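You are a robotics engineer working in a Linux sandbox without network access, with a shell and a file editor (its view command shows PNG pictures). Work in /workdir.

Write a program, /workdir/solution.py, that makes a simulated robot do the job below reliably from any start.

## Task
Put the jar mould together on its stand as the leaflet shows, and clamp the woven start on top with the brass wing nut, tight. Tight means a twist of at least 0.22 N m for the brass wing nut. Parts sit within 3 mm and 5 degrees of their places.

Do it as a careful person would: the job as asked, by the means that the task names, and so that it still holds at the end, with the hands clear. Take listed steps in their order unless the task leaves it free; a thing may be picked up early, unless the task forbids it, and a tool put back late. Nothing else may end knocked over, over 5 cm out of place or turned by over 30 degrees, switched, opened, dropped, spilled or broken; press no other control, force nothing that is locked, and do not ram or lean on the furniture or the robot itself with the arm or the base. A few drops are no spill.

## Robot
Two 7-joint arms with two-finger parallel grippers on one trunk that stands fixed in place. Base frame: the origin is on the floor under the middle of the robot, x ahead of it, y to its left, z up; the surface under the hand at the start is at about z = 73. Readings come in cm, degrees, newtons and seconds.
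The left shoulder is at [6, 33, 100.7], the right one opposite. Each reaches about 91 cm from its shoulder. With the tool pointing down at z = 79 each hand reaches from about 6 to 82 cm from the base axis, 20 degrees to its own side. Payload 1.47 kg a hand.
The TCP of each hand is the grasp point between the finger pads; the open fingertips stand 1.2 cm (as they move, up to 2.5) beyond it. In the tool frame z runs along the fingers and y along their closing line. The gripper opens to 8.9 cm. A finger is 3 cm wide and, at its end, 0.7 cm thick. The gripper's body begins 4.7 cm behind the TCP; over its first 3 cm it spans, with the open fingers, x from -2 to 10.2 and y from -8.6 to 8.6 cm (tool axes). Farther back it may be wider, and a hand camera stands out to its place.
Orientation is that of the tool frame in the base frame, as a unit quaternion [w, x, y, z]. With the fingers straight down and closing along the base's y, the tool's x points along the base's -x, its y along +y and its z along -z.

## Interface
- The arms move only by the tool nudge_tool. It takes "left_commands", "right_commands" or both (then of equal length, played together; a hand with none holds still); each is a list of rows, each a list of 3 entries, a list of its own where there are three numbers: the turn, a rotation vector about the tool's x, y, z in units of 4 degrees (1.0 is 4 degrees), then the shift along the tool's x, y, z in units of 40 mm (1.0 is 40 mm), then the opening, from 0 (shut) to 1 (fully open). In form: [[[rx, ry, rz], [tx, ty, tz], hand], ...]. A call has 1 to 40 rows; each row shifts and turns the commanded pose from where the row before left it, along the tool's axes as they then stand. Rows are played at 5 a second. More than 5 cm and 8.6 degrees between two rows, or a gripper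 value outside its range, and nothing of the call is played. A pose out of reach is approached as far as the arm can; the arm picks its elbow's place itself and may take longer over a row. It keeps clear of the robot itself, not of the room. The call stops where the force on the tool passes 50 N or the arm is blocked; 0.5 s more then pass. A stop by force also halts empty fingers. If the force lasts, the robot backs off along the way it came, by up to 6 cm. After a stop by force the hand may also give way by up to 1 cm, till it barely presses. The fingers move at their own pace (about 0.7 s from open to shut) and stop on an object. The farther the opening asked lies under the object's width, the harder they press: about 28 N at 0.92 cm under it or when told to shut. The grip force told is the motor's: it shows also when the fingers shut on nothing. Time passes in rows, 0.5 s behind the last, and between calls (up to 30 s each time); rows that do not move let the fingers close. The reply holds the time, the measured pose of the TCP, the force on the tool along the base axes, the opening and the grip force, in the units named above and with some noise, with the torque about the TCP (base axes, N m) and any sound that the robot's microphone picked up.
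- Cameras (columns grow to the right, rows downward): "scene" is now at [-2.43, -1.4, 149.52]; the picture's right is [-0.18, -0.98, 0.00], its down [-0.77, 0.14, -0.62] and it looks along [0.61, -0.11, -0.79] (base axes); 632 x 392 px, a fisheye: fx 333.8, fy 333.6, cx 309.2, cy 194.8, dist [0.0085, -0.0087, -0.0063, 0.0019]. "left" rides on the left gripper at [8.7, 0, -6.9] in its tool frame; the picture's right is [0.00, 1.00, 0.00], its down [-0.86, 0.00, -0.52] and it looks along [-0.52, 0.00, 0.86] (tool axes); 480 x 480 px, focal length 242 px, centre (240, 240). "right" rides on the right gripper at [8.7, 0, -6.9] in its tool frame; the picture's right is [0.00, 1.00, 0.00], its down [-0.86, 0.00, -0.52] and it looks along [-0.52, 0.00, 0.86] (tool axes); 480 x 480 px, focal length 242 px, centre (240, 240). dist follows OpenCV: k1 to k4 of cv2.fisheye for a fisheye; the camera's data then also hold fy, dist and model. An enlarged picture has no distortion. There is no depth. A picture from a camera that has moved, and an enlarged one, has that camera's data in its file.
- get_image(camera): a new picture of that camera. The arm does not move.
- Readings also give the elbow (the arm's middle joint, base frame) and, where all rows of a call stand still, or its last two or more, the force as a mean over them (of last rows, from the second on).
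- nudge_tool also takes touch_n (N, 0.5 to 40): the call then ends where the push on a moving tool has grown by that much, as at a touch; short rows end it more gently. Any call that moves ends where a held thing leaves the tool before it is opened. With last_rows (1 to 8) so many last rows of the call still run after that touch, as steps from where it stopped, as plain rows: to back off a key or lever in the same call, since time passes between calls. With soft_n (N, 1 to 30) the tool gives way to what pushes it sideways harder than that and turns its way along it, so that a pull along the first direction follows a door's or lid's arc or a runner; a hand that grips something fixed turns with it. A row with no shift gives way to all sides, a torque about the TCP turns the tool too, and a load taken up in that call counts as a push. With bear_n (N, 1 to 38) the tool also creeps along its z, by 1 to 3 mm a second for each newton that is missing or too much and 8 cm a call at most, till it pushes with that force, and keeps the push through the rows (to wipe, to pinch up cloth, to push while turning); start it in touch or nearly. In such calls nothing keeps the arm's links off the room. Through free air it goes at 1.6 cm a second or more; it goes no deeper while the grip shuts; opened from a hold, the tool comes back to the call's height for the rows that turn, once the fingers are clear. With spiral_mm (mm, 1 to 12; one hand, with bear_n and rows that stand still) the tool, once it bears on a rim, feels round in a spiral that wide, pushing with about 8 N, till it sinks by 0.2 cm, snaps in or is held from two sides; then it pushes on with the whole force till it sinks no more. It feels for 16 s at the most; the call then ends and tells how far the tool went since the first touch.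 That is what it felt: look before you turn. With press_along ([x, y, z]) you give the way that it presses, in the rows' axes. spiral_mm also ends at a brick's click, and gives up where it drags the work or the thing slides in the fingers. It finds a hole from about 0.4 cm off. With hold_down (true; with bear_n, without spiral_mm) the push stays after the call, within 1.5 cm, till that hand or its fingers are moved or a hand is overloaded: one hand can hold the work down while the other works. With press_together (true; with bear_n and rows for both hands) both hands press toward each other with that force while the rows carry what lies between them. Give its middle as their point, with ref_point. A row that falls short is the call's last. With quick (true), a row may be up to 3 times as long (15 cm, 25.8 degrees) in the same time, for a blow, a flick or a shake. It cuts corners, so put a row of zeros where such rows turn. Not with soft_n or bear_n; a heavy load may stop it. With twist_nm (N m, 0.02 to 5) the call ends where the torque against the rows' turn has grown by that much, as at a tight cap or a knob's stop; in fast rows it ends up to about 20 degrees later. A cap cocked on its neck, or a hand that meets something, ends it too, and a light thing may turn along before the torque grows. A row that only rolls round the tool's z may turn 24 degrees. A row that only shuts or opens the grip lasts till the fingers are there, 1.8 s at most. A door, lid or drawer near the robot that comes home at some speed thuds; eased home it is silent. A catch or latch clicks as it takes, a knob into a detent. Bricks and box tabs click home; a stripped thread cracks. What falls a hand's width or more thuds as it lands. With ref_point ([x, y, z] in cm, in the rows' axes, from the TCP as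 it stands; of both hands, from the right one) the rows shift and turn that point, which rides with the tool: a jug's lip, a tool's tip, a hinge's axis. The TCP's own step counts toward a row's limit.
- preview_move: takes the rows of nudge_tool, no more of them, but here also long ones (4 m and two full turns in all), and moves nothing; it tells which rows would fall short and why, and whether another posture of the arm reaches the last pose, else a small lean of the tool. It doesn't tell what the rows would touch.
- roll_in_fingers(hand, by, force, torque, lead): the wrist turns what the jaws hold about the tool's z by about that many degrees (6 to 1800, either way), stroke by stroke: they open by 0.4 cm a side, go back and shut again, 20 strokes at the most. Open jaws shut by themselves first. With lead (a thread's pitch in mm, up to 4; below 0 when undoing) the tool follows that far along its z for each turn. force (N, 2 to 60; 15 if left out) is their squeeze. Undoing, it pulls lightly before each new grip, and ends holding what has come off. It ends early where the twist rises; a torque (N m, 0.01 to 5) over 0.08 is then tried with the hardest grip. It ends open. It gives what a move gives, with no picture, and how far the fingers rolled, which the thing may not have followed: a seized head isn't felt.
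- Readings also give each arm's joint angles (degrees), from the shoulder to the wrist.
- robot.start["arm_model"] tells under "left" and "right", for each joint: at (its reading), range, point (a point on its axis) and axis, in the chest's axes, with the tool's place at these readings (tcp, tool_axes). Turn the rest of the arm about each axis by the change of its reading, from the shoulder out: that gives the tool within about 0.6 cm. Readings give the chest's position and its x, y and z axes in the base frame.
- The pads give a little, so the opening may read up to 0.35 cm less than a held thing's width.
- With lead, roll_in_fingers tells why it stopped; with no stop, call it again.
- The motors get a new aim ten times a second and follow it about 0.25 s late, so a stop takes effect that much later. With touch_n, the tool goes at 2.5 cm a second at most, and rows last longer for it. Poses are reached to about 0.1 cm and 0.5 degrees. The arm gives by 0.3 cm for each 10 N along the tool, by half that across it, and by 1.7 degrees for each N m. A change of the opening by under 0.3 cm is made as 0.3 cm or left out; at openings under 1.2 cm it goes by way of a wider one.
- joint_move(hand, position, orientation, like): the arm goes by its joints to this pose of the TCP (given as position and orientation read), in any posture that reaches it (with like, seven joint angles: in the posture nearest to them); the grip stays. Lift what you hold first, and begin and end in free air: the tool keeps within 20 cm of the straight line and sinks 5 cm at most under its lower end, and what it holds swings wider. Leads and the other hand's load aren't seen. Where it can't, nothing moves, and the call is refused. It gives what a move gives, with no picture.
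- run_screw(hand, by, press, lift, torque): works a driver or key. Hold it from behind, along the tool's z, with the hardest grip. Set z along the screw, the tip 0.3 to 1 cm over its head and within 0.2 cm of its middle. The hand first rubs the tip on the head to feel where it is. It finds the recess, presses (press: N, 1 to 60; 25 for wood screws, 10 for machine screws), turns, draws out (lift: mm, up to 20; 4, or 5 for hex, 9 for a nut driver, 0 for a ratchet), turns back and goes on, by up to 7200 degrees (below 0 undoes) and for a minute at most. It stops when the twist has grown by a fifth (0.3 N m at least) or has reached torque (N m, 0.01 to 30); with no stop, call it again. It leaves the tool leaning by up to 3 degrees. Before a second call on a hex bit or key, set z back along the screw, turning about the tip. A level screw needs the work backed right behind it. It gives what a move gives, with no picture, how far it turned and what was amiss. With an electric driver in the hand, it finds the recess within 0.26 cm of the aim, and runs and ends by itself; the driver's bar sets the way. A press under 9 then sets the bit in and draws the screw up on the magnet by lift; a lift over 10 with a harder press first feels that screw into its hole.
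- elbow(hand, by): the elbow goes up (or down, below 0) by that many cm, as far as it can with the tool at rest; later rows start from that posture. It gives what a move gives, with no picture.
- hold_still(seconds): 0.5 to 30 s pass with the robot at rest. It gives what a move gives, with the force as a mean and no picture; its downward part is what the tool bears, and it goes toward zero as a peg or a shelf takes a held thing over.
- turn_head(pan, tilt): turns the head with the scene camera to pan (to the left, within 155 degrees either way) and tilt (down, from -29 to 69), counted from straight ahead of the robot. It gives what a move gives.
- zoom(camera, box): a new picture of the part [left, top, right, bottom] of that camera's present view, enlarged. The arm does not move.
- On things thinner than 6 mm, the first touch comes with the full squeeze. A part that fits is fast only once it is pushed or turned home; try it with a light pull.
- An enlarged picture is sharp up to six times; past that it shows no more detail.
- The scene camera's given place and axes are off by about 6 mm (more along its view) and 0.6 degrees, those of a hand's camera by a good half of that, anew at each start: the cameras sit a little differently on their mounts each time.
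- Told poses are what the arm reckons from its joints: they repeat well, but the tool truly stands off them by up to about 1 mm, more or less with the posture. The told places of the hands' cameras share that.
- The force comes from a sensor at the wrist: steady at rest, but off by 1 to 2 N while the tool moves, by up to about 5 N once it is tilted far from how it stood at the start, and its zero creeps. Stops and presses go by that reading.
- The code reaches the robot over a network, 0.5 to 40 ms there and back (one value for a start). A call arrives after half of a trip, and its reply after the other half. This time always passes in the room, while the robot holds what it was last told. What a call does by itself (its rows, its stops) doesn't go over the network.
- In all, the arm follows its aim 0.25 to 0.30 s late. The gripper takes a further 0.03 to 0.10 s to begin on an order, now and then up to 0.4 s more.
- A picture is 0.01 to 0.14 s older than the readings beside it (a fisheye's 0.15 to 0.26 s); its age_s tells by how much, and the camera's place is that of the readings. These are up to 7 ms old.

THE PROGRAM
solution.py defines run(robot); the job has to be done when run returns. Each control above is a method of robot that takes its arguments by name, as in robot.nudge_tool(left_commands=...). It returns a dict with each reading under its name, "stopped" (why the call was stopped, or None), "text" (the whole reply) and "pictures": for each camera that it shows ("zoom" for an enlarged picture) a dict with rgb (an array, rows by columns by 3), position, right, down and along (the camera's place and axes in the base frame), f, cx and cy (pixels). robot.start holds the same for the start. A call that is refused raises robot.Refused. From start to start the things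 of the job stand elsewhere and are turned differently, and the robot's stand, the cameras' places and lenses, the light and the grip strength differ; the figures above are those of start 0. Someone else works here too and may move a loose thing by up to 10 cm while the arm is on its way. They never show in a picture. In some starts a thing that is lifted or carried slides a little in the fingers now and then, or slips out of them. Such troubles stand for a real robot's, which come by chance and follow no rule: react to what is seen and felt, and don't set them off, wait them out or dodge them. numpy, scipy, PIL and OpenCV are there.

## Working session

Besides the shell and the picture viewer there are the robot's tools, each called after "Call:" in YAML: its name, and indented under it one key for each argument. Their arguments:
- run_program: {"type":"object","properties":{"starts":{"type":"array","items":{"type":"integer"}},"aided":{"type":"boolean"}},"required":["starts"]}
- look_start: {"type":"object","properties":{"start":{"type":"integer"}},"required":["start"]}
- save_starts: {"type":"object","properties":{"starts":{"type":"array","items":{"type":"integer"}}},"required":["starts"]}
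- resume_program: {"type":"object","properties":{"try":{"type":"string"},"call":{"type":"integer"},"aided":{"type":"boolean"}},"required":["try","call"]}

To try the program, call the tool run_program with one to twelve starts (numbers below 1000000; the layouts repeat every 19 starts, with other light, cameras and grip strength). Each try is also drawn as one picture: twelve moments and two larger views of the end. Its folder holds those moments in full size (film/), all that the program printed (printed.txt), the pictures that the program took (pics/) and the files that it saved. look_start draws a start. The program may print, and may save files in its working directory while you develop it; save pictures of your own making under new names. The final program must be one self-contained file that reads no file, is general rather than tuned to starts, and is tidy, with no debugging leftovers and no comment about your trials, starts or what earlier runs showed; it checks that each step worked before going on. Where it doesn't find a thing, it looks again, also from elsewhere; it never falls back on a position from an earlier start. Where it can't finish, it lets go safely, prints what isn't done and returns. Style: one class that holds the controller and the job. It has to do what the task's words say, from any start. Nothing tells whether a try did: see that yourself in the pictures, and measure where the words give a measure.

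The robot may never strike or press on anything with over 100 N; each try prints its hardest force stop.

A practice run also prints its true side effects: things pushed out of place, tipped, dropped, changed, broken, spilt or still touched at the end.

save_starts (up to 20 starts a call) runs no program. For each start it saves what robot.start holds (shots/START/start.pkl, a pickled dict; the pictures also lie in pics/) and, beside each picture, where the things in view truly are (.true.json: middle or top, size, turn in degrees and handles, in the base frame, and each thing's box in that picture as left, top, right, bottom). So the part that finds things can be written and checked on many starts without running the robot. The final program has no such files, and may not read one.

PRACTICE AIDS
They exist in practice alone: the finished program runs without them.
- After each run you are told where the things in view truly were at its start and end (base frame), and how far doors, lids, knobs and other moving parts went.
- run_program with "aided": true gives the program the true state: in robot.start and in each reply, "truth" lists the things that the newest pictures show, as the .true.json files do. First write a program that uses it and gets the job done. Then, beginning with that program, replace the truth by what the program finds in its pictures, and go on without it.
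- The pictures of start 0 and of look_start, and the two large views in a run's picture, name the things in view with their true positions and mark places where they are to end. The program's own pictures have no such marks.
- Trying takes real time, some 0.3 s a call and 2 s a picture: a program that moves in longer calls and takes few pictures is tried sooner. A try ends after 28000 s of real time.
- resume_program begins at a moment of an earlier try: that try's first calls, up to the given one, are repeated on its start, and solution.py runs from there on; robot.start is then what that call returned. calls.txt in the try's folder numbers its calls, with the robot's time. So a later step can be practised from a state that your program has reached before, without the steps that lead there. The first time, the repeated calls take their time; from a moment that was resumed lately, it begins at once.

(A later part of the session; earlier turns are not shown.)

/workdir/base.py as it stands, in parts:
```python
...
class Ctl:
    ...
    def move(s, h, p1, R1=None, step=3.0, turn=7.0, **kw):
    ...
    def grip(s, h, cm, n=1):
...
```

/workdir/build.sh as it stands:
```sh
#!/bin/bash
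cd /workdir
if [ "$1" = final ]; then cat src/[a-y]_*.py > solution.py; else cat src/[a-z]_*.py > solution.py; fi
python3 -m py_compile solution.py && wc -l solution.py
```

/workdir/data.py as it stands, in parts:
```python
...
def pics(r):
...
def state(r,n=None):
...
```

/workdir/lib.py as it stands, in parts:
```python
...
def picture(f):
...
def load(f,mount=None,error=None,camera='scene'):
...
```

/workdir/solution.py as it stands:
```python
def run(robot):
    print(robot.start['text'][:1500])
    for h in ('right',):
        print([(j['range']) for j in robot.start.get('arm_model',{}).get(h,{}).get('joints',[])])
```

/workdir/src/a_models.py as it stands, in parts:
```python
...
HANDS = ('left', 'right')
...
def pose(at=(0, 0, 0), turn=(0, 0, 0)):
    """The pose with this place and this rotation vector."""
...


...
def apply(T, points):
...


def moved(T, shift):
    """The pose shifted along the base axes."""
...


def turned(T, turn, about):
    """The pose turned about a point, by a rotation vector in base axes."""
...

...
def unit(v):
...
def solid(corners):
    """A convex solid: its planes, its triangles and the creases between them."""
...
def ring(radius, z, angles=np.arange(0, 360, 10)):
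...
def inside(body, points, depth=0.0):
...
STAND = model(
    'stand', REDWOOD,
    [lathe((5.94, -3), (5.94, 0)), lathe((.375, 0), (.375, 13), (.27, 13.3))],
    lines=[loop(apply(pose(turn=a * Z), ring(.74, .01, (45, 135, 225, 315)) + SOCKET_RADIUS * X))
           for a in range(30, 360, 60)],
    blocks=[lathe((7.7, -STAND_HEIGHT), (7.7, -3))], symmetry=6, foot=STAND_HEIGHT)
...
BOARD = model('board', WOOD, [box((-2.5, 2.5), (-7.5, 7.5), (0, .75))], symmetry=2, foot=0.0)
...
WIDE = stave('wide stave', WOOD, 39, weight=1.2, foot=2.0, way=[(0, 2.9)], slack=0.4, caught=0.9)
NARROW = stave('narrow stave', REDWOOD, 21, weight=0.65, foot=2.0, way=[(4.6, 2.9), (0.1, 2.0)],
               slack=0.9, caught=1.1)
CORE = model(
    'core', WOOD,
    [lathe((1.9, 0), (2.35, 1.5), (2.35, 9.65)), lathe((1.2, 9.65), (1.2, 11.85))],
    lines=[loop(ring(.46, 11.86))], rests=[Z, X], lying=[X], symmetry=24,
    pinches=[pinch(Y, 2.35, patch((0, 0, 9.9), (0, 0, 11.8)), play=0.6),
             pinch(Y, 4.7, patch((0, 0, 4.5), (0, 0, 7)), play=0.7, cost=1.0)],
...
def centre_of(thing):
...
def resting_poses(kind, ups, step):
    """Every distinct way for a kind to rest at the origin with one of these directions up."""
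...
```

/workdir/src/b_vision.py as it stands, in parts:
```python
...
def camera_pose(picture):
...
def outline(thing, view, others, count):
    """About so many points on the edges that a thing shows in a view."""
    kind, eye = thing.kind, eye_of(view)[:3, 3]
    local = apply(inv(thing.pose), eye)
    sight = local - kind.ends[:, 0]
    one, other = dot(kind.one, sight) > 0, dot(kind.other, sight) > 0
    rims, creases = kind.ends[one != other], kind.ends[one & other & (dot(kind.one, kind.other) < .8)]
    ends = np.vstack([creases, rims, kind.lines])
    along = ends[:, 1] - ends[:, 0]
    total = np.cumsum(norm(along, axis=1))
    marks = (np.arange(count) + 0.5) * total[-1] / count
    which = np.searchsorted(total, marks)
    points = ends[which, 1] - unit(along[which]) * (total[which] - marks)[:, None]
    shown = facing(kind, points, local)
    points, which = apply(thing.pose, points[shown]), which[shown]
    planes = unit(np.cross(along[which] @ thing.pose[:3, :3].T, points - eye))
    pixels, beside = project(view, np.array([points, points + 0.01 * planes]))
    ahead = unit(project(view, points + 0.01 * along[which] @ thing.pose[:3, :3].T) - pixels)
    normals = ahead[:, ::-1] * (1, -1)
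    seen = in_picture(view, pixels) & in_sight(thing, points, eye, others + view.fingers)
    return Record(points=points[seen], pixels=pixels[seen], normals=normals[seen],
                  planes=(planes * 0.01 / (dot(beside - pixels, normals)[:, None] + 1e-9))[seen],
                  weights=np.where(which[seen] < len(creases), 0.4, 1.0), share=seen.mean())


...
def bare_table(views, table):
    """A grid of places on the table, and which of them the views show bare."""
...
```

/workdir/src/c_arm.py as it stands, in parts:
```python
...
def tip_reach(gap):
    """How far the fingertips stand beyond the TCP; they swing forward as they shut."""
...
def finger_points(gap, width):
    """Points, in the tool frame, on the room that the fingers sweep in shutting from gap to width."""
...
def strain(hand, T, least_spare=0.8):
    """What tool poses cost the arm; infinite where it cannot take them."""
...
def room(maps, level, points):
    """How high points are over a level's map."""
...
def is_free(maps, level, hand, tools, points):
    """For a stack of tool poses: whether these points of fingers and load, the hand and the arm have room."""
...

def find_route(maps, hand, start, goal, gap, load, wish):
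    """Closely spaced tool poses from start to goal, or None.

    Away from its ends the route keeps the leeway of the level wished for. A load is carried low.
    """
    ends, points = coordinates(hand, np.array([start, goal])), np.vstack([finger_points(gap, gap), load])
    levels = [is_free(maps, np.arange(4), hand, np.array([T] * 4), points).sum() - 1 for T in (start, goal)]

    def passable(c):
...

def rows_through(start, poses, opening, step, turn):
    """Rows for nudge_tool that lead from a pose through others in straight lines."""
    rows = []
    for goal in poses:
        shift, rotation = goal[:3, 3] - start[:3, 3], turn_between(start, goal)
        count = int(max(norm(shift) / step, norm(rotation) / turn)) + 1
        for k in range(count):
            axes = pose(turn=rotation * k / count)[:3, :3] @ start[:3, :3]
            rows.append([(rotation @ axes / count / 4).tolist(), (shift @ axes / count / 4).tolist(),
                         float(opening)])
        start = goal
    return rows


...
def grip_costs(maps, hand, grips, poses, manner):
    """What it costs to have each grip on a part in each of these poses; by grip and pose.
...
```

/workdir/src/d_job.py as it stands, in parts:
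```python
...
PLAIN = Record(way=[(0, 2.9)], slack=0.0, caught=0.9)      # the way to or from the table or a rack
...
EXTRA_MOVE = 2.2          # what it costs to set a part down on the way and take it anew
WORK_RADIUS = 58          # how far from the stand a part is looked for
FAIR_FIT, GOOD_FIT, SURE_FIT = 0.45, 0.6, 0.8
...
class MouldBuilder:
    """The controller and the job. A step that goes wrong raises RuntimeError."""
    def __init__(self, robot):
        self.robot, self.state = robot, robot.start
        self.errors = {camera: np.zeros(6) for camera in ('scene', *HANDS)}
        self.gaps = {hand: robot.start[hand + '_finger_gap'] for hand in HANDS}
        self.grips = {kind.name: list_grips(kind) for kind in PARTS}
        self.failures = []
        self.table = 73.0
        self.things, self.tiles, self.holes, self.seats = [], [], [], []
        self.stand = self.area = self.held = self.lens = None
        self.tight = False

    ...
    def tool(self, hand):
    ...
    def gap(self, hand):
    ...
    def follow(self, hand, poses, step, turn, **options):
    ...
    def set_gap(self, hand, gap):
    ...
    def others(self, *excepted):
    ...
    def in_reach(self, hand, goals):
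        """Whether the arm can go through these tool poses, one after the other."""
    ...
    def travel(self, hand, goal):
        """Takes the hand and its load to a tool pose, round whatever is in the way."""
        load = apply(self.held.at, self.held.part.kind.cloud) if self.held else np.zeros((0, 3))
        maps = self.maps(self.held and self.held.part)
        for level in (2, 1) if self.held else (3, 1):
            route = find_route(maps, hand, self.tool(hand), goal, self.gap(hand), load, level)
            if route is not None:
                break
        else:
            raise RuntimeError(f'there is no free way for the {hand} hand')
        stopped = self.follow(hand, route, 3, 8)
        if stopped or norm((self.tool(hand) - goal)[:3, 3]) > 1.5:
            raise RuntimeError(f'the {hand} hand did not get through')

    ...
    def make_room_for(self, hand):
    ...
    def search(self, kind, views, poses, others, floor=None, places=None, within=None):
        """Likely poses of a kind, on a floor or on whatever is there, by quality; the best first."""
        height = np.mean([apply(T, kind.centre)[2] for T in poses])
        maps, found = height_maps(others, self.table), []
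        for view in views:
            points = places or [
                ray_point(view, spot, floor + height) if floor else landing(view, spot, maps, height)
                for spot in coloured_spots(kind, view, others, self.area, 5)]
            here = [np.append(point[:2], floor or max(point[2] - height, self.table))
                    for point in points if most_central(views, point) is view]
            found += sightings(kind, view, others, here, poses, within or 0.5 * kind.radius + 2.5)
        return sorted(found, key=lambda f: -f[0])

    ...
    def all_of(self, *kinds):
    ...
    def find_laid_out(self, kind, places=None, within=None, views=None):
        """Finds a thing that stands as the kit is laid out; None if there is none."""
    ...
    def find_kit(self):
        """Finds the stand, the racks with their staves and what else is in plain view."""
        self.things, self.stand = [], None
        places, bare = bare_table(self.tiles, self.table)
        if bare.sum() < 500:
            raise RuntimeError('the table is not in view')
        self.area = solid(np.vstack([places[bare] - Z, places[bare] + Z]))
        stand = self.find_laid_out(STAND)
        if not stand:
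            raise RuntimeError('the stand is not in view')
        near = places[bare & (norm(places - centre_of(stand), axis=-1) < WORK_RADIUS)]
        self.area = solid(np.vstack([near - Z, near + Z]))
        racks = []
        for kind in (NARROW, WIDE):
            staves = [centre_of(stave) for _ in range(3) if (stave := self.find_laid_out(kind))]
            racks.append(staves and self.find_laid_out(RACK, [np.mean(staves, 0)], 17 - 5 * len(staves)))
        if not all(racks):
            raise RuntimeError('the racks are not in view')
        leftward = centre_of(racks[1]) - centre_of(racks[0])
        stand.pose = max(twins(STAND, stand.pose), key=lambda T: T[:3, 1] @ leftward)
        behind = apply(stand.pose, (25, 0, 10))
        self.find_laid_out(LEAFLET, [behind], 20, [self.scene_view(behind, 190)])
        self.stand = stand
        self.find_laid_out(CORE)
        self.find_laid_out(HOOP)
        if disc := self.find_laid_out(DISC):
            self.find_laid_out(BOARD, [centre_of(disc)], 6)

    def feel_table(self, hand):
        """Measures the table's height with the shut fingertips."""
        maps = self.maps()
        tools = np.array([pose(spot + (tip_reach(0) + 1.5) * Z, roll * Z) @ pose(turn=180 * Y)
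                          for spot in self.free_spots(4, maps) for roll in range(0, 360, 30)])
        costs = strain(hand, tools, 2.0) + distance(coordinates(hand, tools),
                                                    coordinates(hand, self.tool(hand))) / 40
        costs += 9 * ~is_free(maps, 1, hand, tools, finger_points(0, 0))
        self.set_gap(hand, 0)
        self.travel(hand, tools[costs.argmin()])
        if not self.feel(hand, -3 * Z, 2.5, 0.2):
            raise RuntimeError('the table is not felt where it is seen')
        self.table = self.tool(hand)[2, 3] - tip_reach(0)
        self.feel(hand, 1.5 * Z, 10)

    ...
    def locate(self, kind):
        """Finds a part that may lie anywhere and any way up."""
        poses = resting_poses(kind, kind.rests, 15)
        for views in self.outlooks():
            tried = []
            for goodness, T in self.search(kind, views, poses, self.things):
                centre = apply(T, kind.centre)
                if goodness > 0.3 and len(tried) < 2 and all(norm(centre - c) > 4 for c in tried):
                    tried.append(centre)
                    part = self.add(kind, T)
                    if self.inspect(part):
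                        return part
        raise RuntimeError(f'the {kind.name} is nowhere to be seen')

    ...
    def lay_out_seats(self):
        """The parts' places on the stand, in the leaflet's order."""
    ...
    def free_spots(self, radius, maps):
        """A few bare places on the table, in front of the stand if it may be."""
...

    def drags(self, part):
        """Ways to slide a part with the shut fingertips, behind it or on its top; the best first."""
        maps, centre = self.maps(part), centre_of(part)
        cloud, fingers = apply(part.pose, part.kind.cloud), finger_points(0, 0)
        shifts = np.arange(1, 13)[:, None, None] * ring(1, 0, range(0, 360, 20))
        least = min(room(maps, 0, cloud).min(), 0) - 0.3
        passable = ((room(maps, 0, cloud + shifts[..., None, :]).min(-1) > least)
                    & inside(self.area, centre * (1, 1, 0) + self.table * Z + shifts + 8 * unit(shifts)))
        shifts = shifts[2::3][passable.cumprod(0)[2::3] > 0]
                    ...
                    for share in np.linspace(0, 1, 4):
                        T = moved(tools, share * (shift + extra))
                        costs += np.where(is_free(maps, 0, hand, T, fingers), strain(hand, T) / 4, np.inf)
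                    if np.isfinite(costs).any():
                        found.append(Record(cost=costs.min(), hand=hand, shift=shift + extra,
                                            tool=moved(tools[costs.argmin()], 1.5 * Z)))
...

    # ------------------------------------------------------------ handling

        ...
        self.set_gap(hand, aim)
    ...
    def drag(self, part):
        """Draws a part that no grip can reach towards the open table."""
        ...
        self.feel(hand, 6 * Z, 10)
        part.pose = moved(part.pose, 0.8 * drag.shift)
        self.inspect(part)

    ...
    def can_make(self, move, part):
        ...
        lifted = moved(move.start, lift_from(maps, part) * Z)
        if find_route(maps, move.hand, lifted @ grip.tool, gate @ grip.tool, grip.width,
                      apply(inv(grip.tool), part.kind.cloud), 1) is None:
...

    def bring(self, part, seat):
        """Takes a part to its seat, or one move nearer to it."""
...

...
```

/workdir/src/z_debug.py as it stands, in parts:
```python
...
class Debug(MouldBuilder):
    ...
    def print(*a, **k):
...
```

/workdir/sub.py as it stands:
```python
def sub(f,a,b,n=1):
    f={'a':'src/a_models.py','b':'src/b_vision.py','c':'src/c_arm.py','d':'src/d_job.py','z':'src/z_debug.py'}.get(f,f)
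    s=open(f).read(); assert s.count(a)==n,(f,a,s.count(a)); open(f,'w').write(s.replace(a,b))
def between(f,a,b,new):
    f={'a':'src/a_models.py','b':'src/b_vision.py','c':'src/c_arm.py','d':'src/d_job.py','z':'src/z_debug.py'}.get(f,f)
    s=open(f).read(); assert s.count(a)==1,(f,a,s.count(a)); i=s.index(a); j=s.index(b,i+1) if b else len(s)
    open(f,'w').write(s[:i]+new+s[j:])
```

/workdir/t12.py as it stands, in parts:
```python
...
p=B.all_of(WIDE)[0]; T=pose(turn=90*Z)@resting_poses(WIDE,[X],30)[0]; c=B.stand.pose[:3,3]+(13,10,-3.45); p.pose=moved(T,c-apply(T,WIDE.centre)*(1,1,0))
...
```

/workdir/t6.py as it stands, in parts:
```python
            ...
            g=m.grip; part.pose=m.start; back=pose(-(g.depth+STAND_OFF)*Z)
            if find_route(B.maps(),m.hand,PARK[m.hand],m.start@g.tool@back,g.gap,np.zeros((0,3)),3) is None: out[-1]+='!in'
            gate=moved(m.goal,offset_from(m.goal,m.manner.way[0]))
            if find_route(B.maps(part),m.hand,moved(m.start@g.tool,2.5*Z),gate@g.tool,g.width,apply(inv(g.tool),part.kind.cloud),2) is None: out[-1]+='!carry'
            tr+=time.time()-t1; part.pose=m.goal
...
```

```bash
cd /workdir && cp -r src src_030 && cat > /tmp/ed.py <<'E'
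from sub import *
sub('b',"share=seen.mean())","share=seen.sum() / max(len(seen), 1))")
# routes
sub('c',"def find_route(maps, hand, start, goal, gap, load, wish):","def route_with_leeway(maps, hand, start, goal, gap, load, wish):")
sub('c',"def rows_through(",'''def find_route(maps, hand, start, goal, gap, load):
    """A route with ample leeway if there is one, else one with little, else None."""
    routes = (route_with_leeway(maps, hand, start, goal, gap, load, wish)
              for wish in (2 if len(load) else 3, 1))
    return next((route for route in routes if route is not None), None)


def rows_through(''')
between('d',"        for level in (2, 1) if self.held else (3, 1):","        stopped = self.follow(hand, route, 3, 8)",
'''        route = find_route(maps, hand, self.tool(hand), goal, self.gap(hand), load)
        if route is None:
            raise RuntimeError(f'there is no free way for the {hand} hand')
''')
between('d',"        if find_route(maps, move.hand, lifted","    def bring(",
'''        route = find_route(maps, move.hand, lifted @ grip.tool, gate @ grip.tool, grip.width,
                           apply(inv(grip.tool), part.kind.cloud))
        if route is None:
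            return False
        self.make_room_for(move.hand)
        return self.in_reach(move.hand, [move.start @ grip.tool, *route[::4], move.goal @ grip.tool])

''')
# area
sub('d',"WORK_RADIUS = 58          # how far from the stand a part is looked for","KIT_RADIUS = 58           # how far from the stand the kit is laid out")
sub('d',"        self.area = solid(np.vstack([places[bare] - Z, places[bare] + Z]))\n","        self.area = whole_table = solid(np.vstack([places[bare] - Z, places[bare] + Z]))\n")
sub('d',"axis=-1) < WORK_RADIUS)]","axis=-1) < KIT_RADIUS)]")
sub('d',"            self.find_laid_out(BOARD, [centre_of(disc)], 6)\n","            self.find_laid_out(BOARD, [centre_of(disc)], 6)\n        self.area = whole_table\n")
sub('d',"others, self.area, 5)]","others, self.area, 7)]")
sub('d',"                if goodness > 0.3 and len(tried) < 2 and all(norm(centre - c) > 4 for c in tried):",
"""                least = 0.3 if norm(centre - centre_of(self.stand)) < KIT_RADIUS else GOOD_FIT
                if goodness > least and len(tried) < 2 and all(norm(centre - c) > 4 for c in tried):""")
# drags
between('d',"    def drags(self, part):","    # ------------------------------------------------------------ handling",
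'''    def slides(self, part, maps):
        """Pushes that a part is free to follow, each with a point on its line and the pose it leads to.

        A long part may also be pushed near one end, which turns it.
        """
        centre, cloud = centre_of(part), apply(part.pose, part.kind.cloud)
        least = min(room(maps, 0, cloud).min(), 0) - 0.3
        for way in ring(1, 0, range(0, 360, 20)):
            across = np.cross(Z, way)
            for lever in (0, -1, 1) if np.ptp(cloud @ across) > 9 else (0,):
                for length in range(1, 13):
                    shift = length * way * (1 - 0.45 * abs(lever))
                    end = moved(turned(part.pose, -7 * lever * length * Z, centre), shift)
                    if (room(maps, 0, apply(end, part.kind.cloud)).min() < least
                            or not self.on_table(centre + shift + 8 * way)):
                        break
                    if length % 3 == 0:
                        yield Record(through=centre + 3.5 * lever * across, shift=length * way, end=end)

    def on_table(self, point):
        return inside(self.area, np.append(point[:2], self.table))

    def fingertip_places(self, part, slide, maps):
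        """Where the fingertips can start a push, on the part or behind it, and their idle way."""
        way, cloud = unit(slide.shift), apply(part.pose, part.kind.cloud) - slide.through
        cloud = cloud[abs(cloud @ np.cross(Z, way)) < 1.5]
        top = slide.through + cloud[abs(cloud @ way) < 1.5, 2].max(initial=0) * Z
        yield top, 0 * way
        for idle in (1, 3):
            behind = slide.through + way * ((cloud @ way).min() - idle - 0.6)
            behind[2] -= room(maps, 0, behind)
            if behind[2] < top[2] - 0.3 and self.on_table(behind - 2 * way):
                yield behind, idle * way

    def drags(self, part):
        """Ways to slide a part with the shut fingertips to where it can be gripped; the best first."""
        maps, everything, grips = self.maps(part), self.maps(), self.grips[part.kind.name]
        slides, fingers, found = list(self.slides(part, maps)), finger_points(0, 0), []
        ends = np.reshape([slide.end for slide in slides], (-1, 4, 4))
        gains = np.min([(grip_costs(maps, hand, grips, ends, PLAIN) + grips.cost[:, None]).min(0)
                        for hand in HANDS], axis=0).clip(0, 12)
        spots = self.free_spots(part.kind.radius, maps)
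        gains += 0.3 * norm(apply(ends, part.kind.centre)[:, None] - spots, axis=2).min(1)
        leans = [0 * Z, *(lean for tilt in (20, 40) for lean in ring(tilt, 0, range(0, 360, 45)))]
        turns = np.array([pose(turn=lean) @ pose(turn=roll * Z) @ pose(turn=180 * Y)
                          for lean in leans for roll in range(0, 360, 45)])
        for i in gains.argsort()[:30]:
            for tip, idle in self.fingertip_places(part, slides[i], maps):
                tools = moved(turns, tip + 0.6 * Z - apply(turns, tip_reach(0) * Z))
                cost = gains[i] + 2 * (not idle.any()) + 3 * sum(norm(tip - t) < 2 for t in self.pushed_at)
                for hand in HANDS:
                    costs = np.where(is_free(everything, 0, hand, tools, fingers), cost, np.inf)
                    for share in np.linspace(0, 1, 4):
                        T = moved(tools, share * (slides[i].shift + idle))
                        costs += np.where(is_free(maps, 0, hand, T, fingers), strain(hand, T) / 4, np.inf)
                    if np.isfinite(costs).any():
                        found.append(Record(cost=costs.min(), hand=hand, shift=slides[i].shift + idle,
                                            tip=tip, end=ends[i], tool=moved(tools[costs.argmin()], 1.5 * Z)))
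        return sorted(found, key=lambda drag: drag.cost)

''')
sub('d',"        self.failures = []\n","        self.failures, self.pushed_at = [], []\n")
sub('d',"        self.set_gap(hand, 0)\n        self.travel(hand, drag.tool)\n","        self.pushed_at.append(drag.tip)\n        self.set_gap(hand, 0)\n        self.travel(hand, drag.tool)\n")
sub('d',"        part.pose = moved(part.pose, 0.8 * drag.shift)\n","        part.pose = drag.end\n")
E
python3 /tmp/ed.py && sed -i 's/,np.zeros((0,3)),3) is None/,np.zeros((0,3))) is None/; s/part.kind.cloud),2) is None/part.kind.cloud)) is None/' t6.py && cat t12.py && cat > t18.py <<'E'
from data import *
class R: start={'left_finger_gap':8.9,'right_finger_gap':8.9}
B=MouldBuilder(R)
def restore(r,n):
    s=state(r,n); P=pics(r); ks=sorted(P); mount=camera_pose(picture(P[ks[0]]))
    B.things=s.things; B.table=s.table; B.holes=s.holes; B.errors=s.errors; B.stand=B.all_of(STAND)[0]; B.lay_out_seats()
    B.tiles=[load(P[k],mount,s.errors['scene']) for k in ks[1:4]]
    places,bare=bare_table(B.tiles,B.table); B.area=solid(np.vstack([places[bare]-Z,places[bare]+Z])); return P,mount
f=lambda v:np.round(v,1).tolist()
if __name__=='__main__':
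  for r,n,k in (('runs/030_start13',91,WIDE),('runs/030_start13',447,NARROW),('runs/030_start13',500,NARROW)):
    restore(r,n); part=min(B.all_of(k),key=lambda p:p.pose[2,2]); B.pushed_at=[]
    for rep in range(3):
        t=time.time(); D=B.drags(part); d=D[0]
        print(n,len(D),round(time.time()-t),'c',f(centre_of(part)),d.hand,round(d.cost,1),'tip',f(d.tip),'shift',f(d.shift),'axis',f(d.tool[:3,2]),'end',f(apply(d.end,k.centre)),f(d.end[:3,2])); B.pushed_at.append(d.tip)
  P,mount=restore('runs/030_start15',794)
  ks=[k for k in sorted(P) if k>773][:3]; B.tiles=[load(P[k],mount,B.errors['scene']) for k in sorted(P) if k>773 and 'zoom' in P[k]][:3]
  B.things=B.others(*B.all_of(CORE)); t=time.time()
  for q,T in B.search(CORE,B.tiles,resting_poses(CORE,CORE.rests,15),B.things)[:6]: print(round(q,2),f(apply(T,CORE.centre)))
  print(time.time()-t)
E
export OMP_NUM_THREADS=1 OPENBLAS_NUM_THREADS=1; python3 t18.py
```

```text
from t6 import *
setup(3); B.area=box((B.stand.pose[0,3]-26,100),(-60,50),(72,74))
p=B.all_of(WIDE)[0]; T=pose(turn=90*Z)@resting_poses(WIDE,[X],30)[0]; c=B.stand.pose[:3,3]+(13,10,-3.45); p.pose=moved(T,c-apply(T,WIDE.centre)*(1,1,0))
t=time.time(); d=B.drags(p); print(time.time()-t,len(d)); [print(x.hand,x.cost,x.shift,x.tool[:3,2]) for x in d[:5]]
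91 29 1 c [78.9, -23.4, 75.7] right 22.0 tip [78.9, -23.4, 78.7] shift [-6.0, 10.4, 0.0] axis [0.2, -0.2, -0.9] end [72.9, -13.0, 75.7] [-0.0, -1.0, -0.0]
91 29 1 c [78.9, -23.4, 75.7] right 23.3 tip [77.7, -26.7, 77.6] shift [-8.5, 3.1, 0.0] axis [0.3, 0.0, -0.9] end [74.2, -21.7, 75.7] [-0.9, -0.4, -0.0]
91 29 1 c [78.9, -23.4, 75.7] right 23.5 tip [77.7, -20.1, 77.8] shift [-11.3, -4.1, 0.0] axis [0.2, 0.2, -0.9] end [72.7, -25.6, 75.7] [1.0, -0.1, -0.0]
447 35 1 c [77.7, -39.4, 74.5] right 24.5 tip [77.7, -39.4, 77.1] shift [-2.1, 11.8, 0.0] axis [0.2, -0.2, -0.9] end [75.7, -27.6, 74.5] [-0.1, -1.0, -0.0]
447 35 1 c [77.7, -39.4, 74.5] right 25.5 tip [81.1, -45.2, 76.5] shift [-3.5, 6.1, 0.0] axis [0.6, -0.0, -0.8] end [74.7, -34.2, 74.5] [-0.1, -1.0, -0.0]
447 35 1 c [77.7, -39.4, 74.5] right 25.7 tip [79.2, -31.3, 72.9] shift [-0.7, -3.9, 0.0] axis [0.2, -0.2, -0.9] end [77.2, -42.4, 74.5] [-0.1, -1.0, -0.0]
500 24 1 c [78.6, -37.2, 74.5] right 24.4 tip [78.6, -37.2, 77.1] shift [-2.1, 11.8, 0.0] axis [0.2, -0.2, -0.9] end [76.5, -25.4, 74.5] [-0.0, -1.0, -0.0]
500 24 1 c [78.6, -37.2, 74.5] right 26.4 tip [77.4, -40.5, 76.7] shift [-2.8, 1.0, 0.0] axis [0.2, -0.2, -0.9] end [77.0, -36.7, 74.5] [-0.4, -0.9, -0.0]
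500 24 1 c [78.6, -37.2, 74.5] right 26.7 tip [79.8, -40.5, 76.7] shift [-2.8, -1.0, 0.0] axis [0.2, -0.2, -0.9] end [77.0, -37.8, 74.5] [-0.4, -0.9, -0.0]
0.97 [59.0, 54.5, 75.5]
0.97 [59.0, 54.5, 75.5]
0.97 [59.0, 54.5, 75.6]
0.97 [59.0, 54.5, 75.5]
0.92 [59.2, 54.6, 75.4]
0.82 [56.9, 55.3, 76.0]
0.8639388084411621
```

```bash
cd /workdir && cat t10.py; grep -h "inspect.*True" runs/0[23]*/log.txt | grep -v "yaw-\?[0-9]* TRUE.*tilt [0-9]$" | sed 's/ stave//; s/.*inspect \[[0-9]* [0-9]*s\]//; s/True d.* to//; s/TRUE//' | cut -c1-130 | head -70
```

```text
from t6 import *
rng=np.random.default_rng(int(sys.argv[1]))
for trial in range(int(sys.argv[2])):
    n=rng.integers(19); setup(n); k=rng.choice([0,1,2,3,4,5,6,6,7,7,8,8,9,9]); 
    for seat in B.seats[:k]:
        loose=[p for p in B.all_of(seat.kind) if not B.is_seated(p)]
        min(loose,key=lambda p:norm(centre_of(p)-centre_of(seat))).pose=seat.pose
    seat=B.seats[k]; part=min([p for p in B.all_of(seat.kind) if not B.is_seated(p)],key=lambda p:norm(centre_of(p)-centre_of(seat)))
    maps=B.maps(part); r=rng.integers(len(part.kind.rests)); a,b=centre_of(part),centre_of(seat)
    while True:
        T=pose(turn=rng.uniform(0,360)*Z)@resting_poses(part.kind,[part.kind.rests[r]],30)[0]
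        c=a+(b-a)*rng.uniform()+rng.normal(0,6,3); c[2]=73
        T=moved(T,c-apply(T,part.kind.centre)*(1,1,0))
        if part.kind.symmetry==1 and r==0: r=1; continue
        if room(maps,0,apply(T,surface(part.kind.bodies,.3))).min()>-.1 and c[0]>B.stand.pose[0,3]-24: break
    part.pose=T; out=[]
    for _ in range(5):
        ms=B.moves(part,seat)
        if not ms: out.append('NONE'); break
        m=ms[0]; out.append(desc(m,part)[4:]); g=m.grip; part.pose=m.start; back=pose(-(g.depth+STAND_OFF)*Z)
        if find_route(B.maps(),m.hand,PARK[m.hand],m.start@g.tool@back,g.gap,np.zeros((0,3)),1) is None: out[-1]+='!in'
        gate=moved(m.goal,offset_from(m.goal,m.manner.way[0]))
        if find_route(B.maps(part),m.hand,moved(m.start@g.tool,2.5*Z),gate@g.tool,g.width,apply(inv(g.tool),part.kind.cloud),1) is None: out[-1]+='!carry'
        part.pose=m.goal
        if m.manner is not PLAIN: break
    print(n,k,part.kind.name[:4],'rest',r,(c-B.stand.pose[:3,3])[:2].round(),*out,flush=True)
 wing nut  [38.16, -35.51, 73.75] up[0.0, 0.01, 1.0] x[-0.0, 1.0, -0.01]  [38.0, -35.5, 75.0] yaw -90.0 tilt 0
 wide  [54.23, 19.41, 75.03] up[-0.01, 0.0, 1.0] x[-1.0, 0.0, -0.01]  [53.4, 19.5, 80.3] yaw 180.0 tilt 0
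 narrow  [54.25, -33.48, 74.77] up[-0.01, 0.0, 1.0] x[-1.0, 0.01, -0.01]  [53.5, -33.5, 80.3] yaw 180.0 tilt 0
 hoop  [68.52, 27.52, 73.03] up[-0.01, 0.01, 1.0] x[1.0, -0.01, 0.01]  [68.3, 27.6, 73.8] yaw 119.0 tilt 0
 woven start  [38.19, -26.95, 75.07] up[0.01, 0.01, 1.0] x[1.0, -0.0, -0.01]  [38.0, -27.0, 75.4] yaw 90.0 tilt 0
 narrow  (61.58,13.73,74.34) z(-0.76,0.65,0) x(-0.01,-0.01,1)  [57.5, 16.9, 74.9] yaw -31.0 tilt 90
 wing nut  (43.42,-44.46,74.97) z(-0.98,-0.18,0.01) x(0.18,-0.98,0.01)  [42.3, -44.6, 74.7] yaw -79.0 tilt 90
 wide  (55.66,8.98,76.44) z(-0.95,0.23,-0.19) x(0.21,0.04,-0.98)  [50.9, 10.2, 74.8] yaw 8.0 tilt 102
 wing nut  (53.79,-48.45,75.22) z(0.07,1,0.02) x(-1,0.07,-0.05)  [53.9, -47.2, 74.7] yaw 177.0 tilt 90
 wing nut  (53.89,-48.47,75.14) z(0.05,1,-0.01) x(-1,0.05,0)  [53.9, -47.2, 74.7] yaw 177.0 tilt 90
 wing nut  (53.91,-48.45,75.09) z(0.04,1,0) x(-1,0.04,-0.02)  [53.9, -47.2, 74.7] yaw 177.0 tilt 90
 wing nut  (53.88,-48.43,75.12) z(0.05,1,-0.02) x(-1,0.05,-0.01)  [53.9, -47.2, 74.7] yaw 177.0 tilt 90
 wing nut  (53.66,-49.02,75.11) z(0.07,1,-0.03) x(-0.95,0.05,-0.29)  [53.7, -47.8, 74.7] yaw 176.0 tilt 90
 wing nut  (49.51,-45.91,74.36) z(0.03,1,-0.01) x(-0.95,0.03,-0.3)  [49.5, -44.7, 73.9] yaw 179.0 tilt 90
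 wing nut  (47.43,-34.17,74.32) z(0.03,1,-0.02) x(-0.95,0.03,-0.3)  [47.4, -33.0, 73.9] yaw 179.0 tilt 90
 wing nut  (47.45,-33.61,74.75) z(-0.1,0.85,-0.52) x(-0.99,-0.11,0)  [47.3, -32.6, 73.8] yaw -173.0 tilt 122
 wing nut  (47.24,-33.83,74.69) z(-0.18,0.84,-0.52) x(-0.98,-0.2,0)  [47.0, -32.8, 73.8] yaw -168.0 tilt 121
 wing nut  (50.41,-5.47,74.31) z(0.51,0.86,-0.03) x(-0.82,0.49,0.29)  [50.9, -4.5, 73.9] yaw 149.0 tilt 90
 wing nut  (49.11,-7.82,74.29) z(0.48,0.88,-0.03) x(-0.83,0.47,0.29)  [49.6, -6.8, 73.9] yaw 151.0 tilt 90
 wing nut  (51.43,-9.65,74.37) z(0.47,0.88,-0.06) x(-0.84,0.47,0.29)  [51.9, -8.6, 73.9] yaw 151.0 tilt 90
 wing nut  (49.66,-8.12,74.43) z(0.49,0.87,-0.04) x(-0.84,0.45,-0.3)  [50.1, -7.1, 73.9] yaw 151.0 tilt 90
 wing nut  (47.01,-7.23,74.34) z(0.49,0.87,-0.03) x(-0.84,0.46,-0.3)  [47.5, -6.2, 73.9] yaw 151.0 tilt 90
 wing nut  (49.2,-7.94,74.41) z(0.49,0.87,-0.04) x(-0.83,0.48,0.29)  [49.7, -7.0, 73.9] yaw 150.0 tilt 90
 wing nut  (51.97,-8.96,74.37) z(0.49,0.87,-0.04) x(-0.83,0.48,0.29)  [52.5, -7.9, 73.9] yaw 150.0 tilt 90
 wing nut  (49.72,-8.22,74.37) z(0.5,0.87,-0.03) x(-0.83,0.47,-0.3)  [50.2, -7.2, 73.9] yaw 150.0 tilt 90
 wing nut  (47.55,-6.4,74.31) z(0.5,0.87,-0.02) x(-0.83,0.47,-0.29)  [48.0, -5.4, 73.9] yaw 150.0 tilt 90
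 wing nut  (49.22,-8.05,74.34) z(0.51,0.86,-0.04) x(-0.82,0.5,0.29)  [49.7, -7.0, 73.9] yaw 149.0 tilt 90
 wing nut  (52.02,-7.11,74.35) z(0.51,0.86,-0.02) x(-0.82,0.5,0.3)  [52.5, -6.1, 73.9] yaw 149.0 tilt 90
 wing nut  (49.48,-8.24,74.32) z(0.51,0.86,-0.05) x(-0.82,0.5,0.29)  [50.0, -7.2, 73.9] yaw 149.0 tilt 90
 wing nut  (49.2,-5.66,74.35) z(0.51,0.86,-0.04) x(-0.81,0.5,0.29)  [49.7, -4.7, 73.9] yaw 149.0 tilt 90
 wing nut  (49.76,-8.37,74.29) z(0.5,0.86,-0.02) x(-0.83,0.48,0.29)  [50.3, -7.3, 73.9] yaw 149.0 tilt 90
 wing nut  (47.96,-6.77,74.35) z(0.51,0.86,-0.02) x(-0.82,0.49,-0.3)  [48.5, -5.8, 73.9] yaw 150.0 tilt 90
 wing nut  (48.44,-6.97,74.35) z(0.55,0.84,0) x(-0.8,0.52,0.29)  [49.0, -6.0, 73.9] yaw 147.0 tilt 90
 wing nut  (50.72,-8.85,74.34) z(0.53,0.85,-0.06) x(-0.8,0.52,0.28)  [51.3, -7.9, 73.9] yaw 147.0 tilt 90
 wing nut  (48.99,-7.27,74.34) z(0.54,0.84,-0.02) x(-0.8,0.51,-0.3)  [49.5, -6.3, 73.9] yaw 147.0 tilt 90
 wing nut  (49.28,-7.85,74.31) z(0.55,0.83,-0.04) x(-0.79,0.54,0.28)  [49.9, -6.8, 73.9] yaw 146.0 tilt 90
 wing nut  (50.72,-10.23,74.32) z(0.56,0.83,-0.03) x(-0.79,0.54,0.29)  [51.3, -9.2, 73.9] yaw 146.0 tilt 90
 wing nut  (49.69,-8.07,74.33) z(0.57,0.82,0) x(-0.79,0.54,-0.29)  [50.3, -7.1, 73.9] yaw 146.0 tilt 90
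 wing nut  (47.23,-7.19,74.35) z(0.57,0.82,-0.01) x(-0.79,0.54,-0.3)  [47.8, -6.3, 73.9] yaw 145.0 tilt 90
 wing nut  (49.56,-8.09,74.31) z(0.57,0.82,-0.02) x(-0.79,0.55,0.29)  [50.1, -7.1, 73.9] yaw 145.0 tilt 90
 wing nut  (47.78,-6.57,74.33) z(0.57,0.82,-0.02) x(-0.79,0.54,-0.29)  [48.3, -5.6, 73.9] yaw 145.0 tilt 90
 wing nut  (48.32,-6.89,74.41) z(0.55,0.84,-0.01) x(-0.82,0.54,0.21)  [48.8, -5.9, 73.9] yaw 145.0 tilt 90
 wing nut  (49.47,-12.56,74.33) z(0.62,0.78,0) x(-0.75,0.6,0.29)  [50.1, -11.6, 73.9] yaw 141.0 tilt 90
 wing nut  (49.22,-14.15,74.33) z(0.6,0.8,-0.04) x(-0.76,0.59,0.29)  [49.9, -13.2, 73.9] yaw 143.0 tilt 90
 wing nut  (50.67,-22.44,74.49) z(0.61,0.79,-0.08) x(-0.74,0.6,0.32)  [51.4, -21.5, 73.9] yaw 143.0 tilt 90
 wing nut  (49.41,-14,74.26) z(0.6,0.8,-0.01) x(-0.76,0.58,0.29)  [50.1, -13.0, 73.9] yaw 143.0 tilt 90
 wing nut  (47.99,-22.4,74.34) z(0.6,0.8,-0.03) x(-0.76,0.58,0.29)  [48.6, -21.5, 73.9] yaw 143.0 tilt 90
 wing nut  (48.9,-17.56,74.79) z(0.57,0.61,-0.54) x(-0.73,0.69,0.01)  [49.5, -16.9, 73.8] yaw 137.0 tilt 122
 wing nut  (48.13,-17.93,74.37) z(0.72,0.69,-0.06) x(-0.68,0.67,-0.3)  [48.9, -17.1, 73.9] yaw 135.0 tilt 90
 wing nut  (49.89,-23.67,74.61) z(0.6,0.62,-0.51) x(-0.73,0.69,-0.01)  [50.6, -23.0, 73.8] yaw 137.0 tilt 122
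 wing nut  (47.96,-24.51,74.27) z(0.74,0.68,0) x(-0.65,0.71,-0.29)  [48.8, -23.7, 73.9] yaw 133.0 tilt 90
 wing nut  (48.69,-24.97,74.31) z(0.74,0.67,0) x(-0.65,0.71,0.28)  [49.5, -24.2, 73.9] yaw 133.0 tilt 90
 wing nut  (47.39,-33.23,74.29) z(0.69,0.73,-0.01) x(-0.7,0.66,0.28)  [48.2, -32.3, 73.9] yaw 137.0 tilt 90
 wing nut  (46.15,-35.63,74.32) z(0.67,0.74,0) x(-0.71,0.65,0.28)  [46.9, -34.7, 73.9] yaw 137.0 tilt 90
 wing nut  (47.65,-26.92,74.28) z(0.68,0.74,0) x(-0.71,0.65,0.28)  [48.4, -26.0, 73.9] yaw 137.0 tilt 90
 wing nut  (46.32,-35.48,74.28) z(0.68,0.74,0) x(-0.7,0.65,0.29)  [47.1, -34.6, 73.9] yaw 138.0 tilt 90
 wing nut  (47.85,-26.73,74.3) z(0.68,0.74,0) x(-0.7,0.65,0.29)  [48.6, -25.8, 73.9] yaw 138.0 tilt 90
 wing nut  (46.48,-35.23,74.28) z(0.68,0.74,-0.01) x(-0.71,0.65,0.27)  [47.3, -34.4, 73.9] yaw 138.0 tilt 90
 wing nut  (48.16,-26.63,74.25) z(0.67,0.74,0) x(-0.71,0.65,0.28)  [48.9, -25.8, 73.9] yaw 138.0 tilt 90
 wing nut  (46.79,-35.12,74.26) z(0.66,0.75,0) x(-0.72,0.63,0.28)  [47.5, -34.2, 73.9] yaw 139.0 tilt 90
 wing nut  (48.51,-26.5,74.27) z(0.66,0.75,-0.01) x(-0.72,0.63,0.29)  [49.3, -25.6, 73.9] yaw 139.0 tilt 90
 wing nut  (46.96,-35.18,74.25) z(0.66,0.75,0) x(-0.72,0.63,0.29)  [47.7, -34.3, 73.9] yaw 139.0 tilt 90
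 wing nut  (48.68,-26.44,74.23) z(0.66,0.75,0) x(-0.72,0.63,0.29)  [49.5, -25.6, 73.9] yaw 139.0 tilt 90
 wing nut  (47.4,-34.47,74.25) z(0.63,0.78,-0.01) x(-0.75,0.6,0.28)  [48.1, -33.5, 73.9] yaw 142.0 tilt 90
 wing nut  (49.05,-25.92,74.23) z(0.62,0.79,0) x(-0.76,0.59,0.27)  [49.8, -25.0, 73.9] yaw 142.0 tilt 90
 wing nut  (47.59,-34.3,74.31) z(0.61,0.79,-0.01) x(-0.76,0.59,0.26)  [48.3, -33.3, 73.9] yaw 142.0 tilt 90
 wing nut  (49.35,-25.49,74.29) z(0.62,0.79,-0.01) x(-0.76,0.6,0.27)  [50.0, -24.5, 73.9] yaw 142.0 tilt 90
 wing nut  (47.95,-34.02,74.25) z(0.58,0.81,-0.01) x(-0.78,0.56,0.28)  [48.6, -33.0, 73.9] yaw 145.0 tilt 90
 wing nut  (49.76,-25.29,74.26) z(0.57,0.82,-0.01) x(-0.79,0.56,0.25)  [50.4, -24.3, 73.9] yaw 145.0 tilt 90
 wing nut  (48.21,-33.51,74.23) z(0.55,0.84,-0.01) x(-0.81,0.53,0.25)  [48.8, -32.5, 73.9] yaw 146.0 tilt 90
```

```bash
cd /workdir && sed -i "s/^FORCE = .*/FORCE = {}/" src/z_debug.py && ./build.sh
```

```text
1972 solution.py
```

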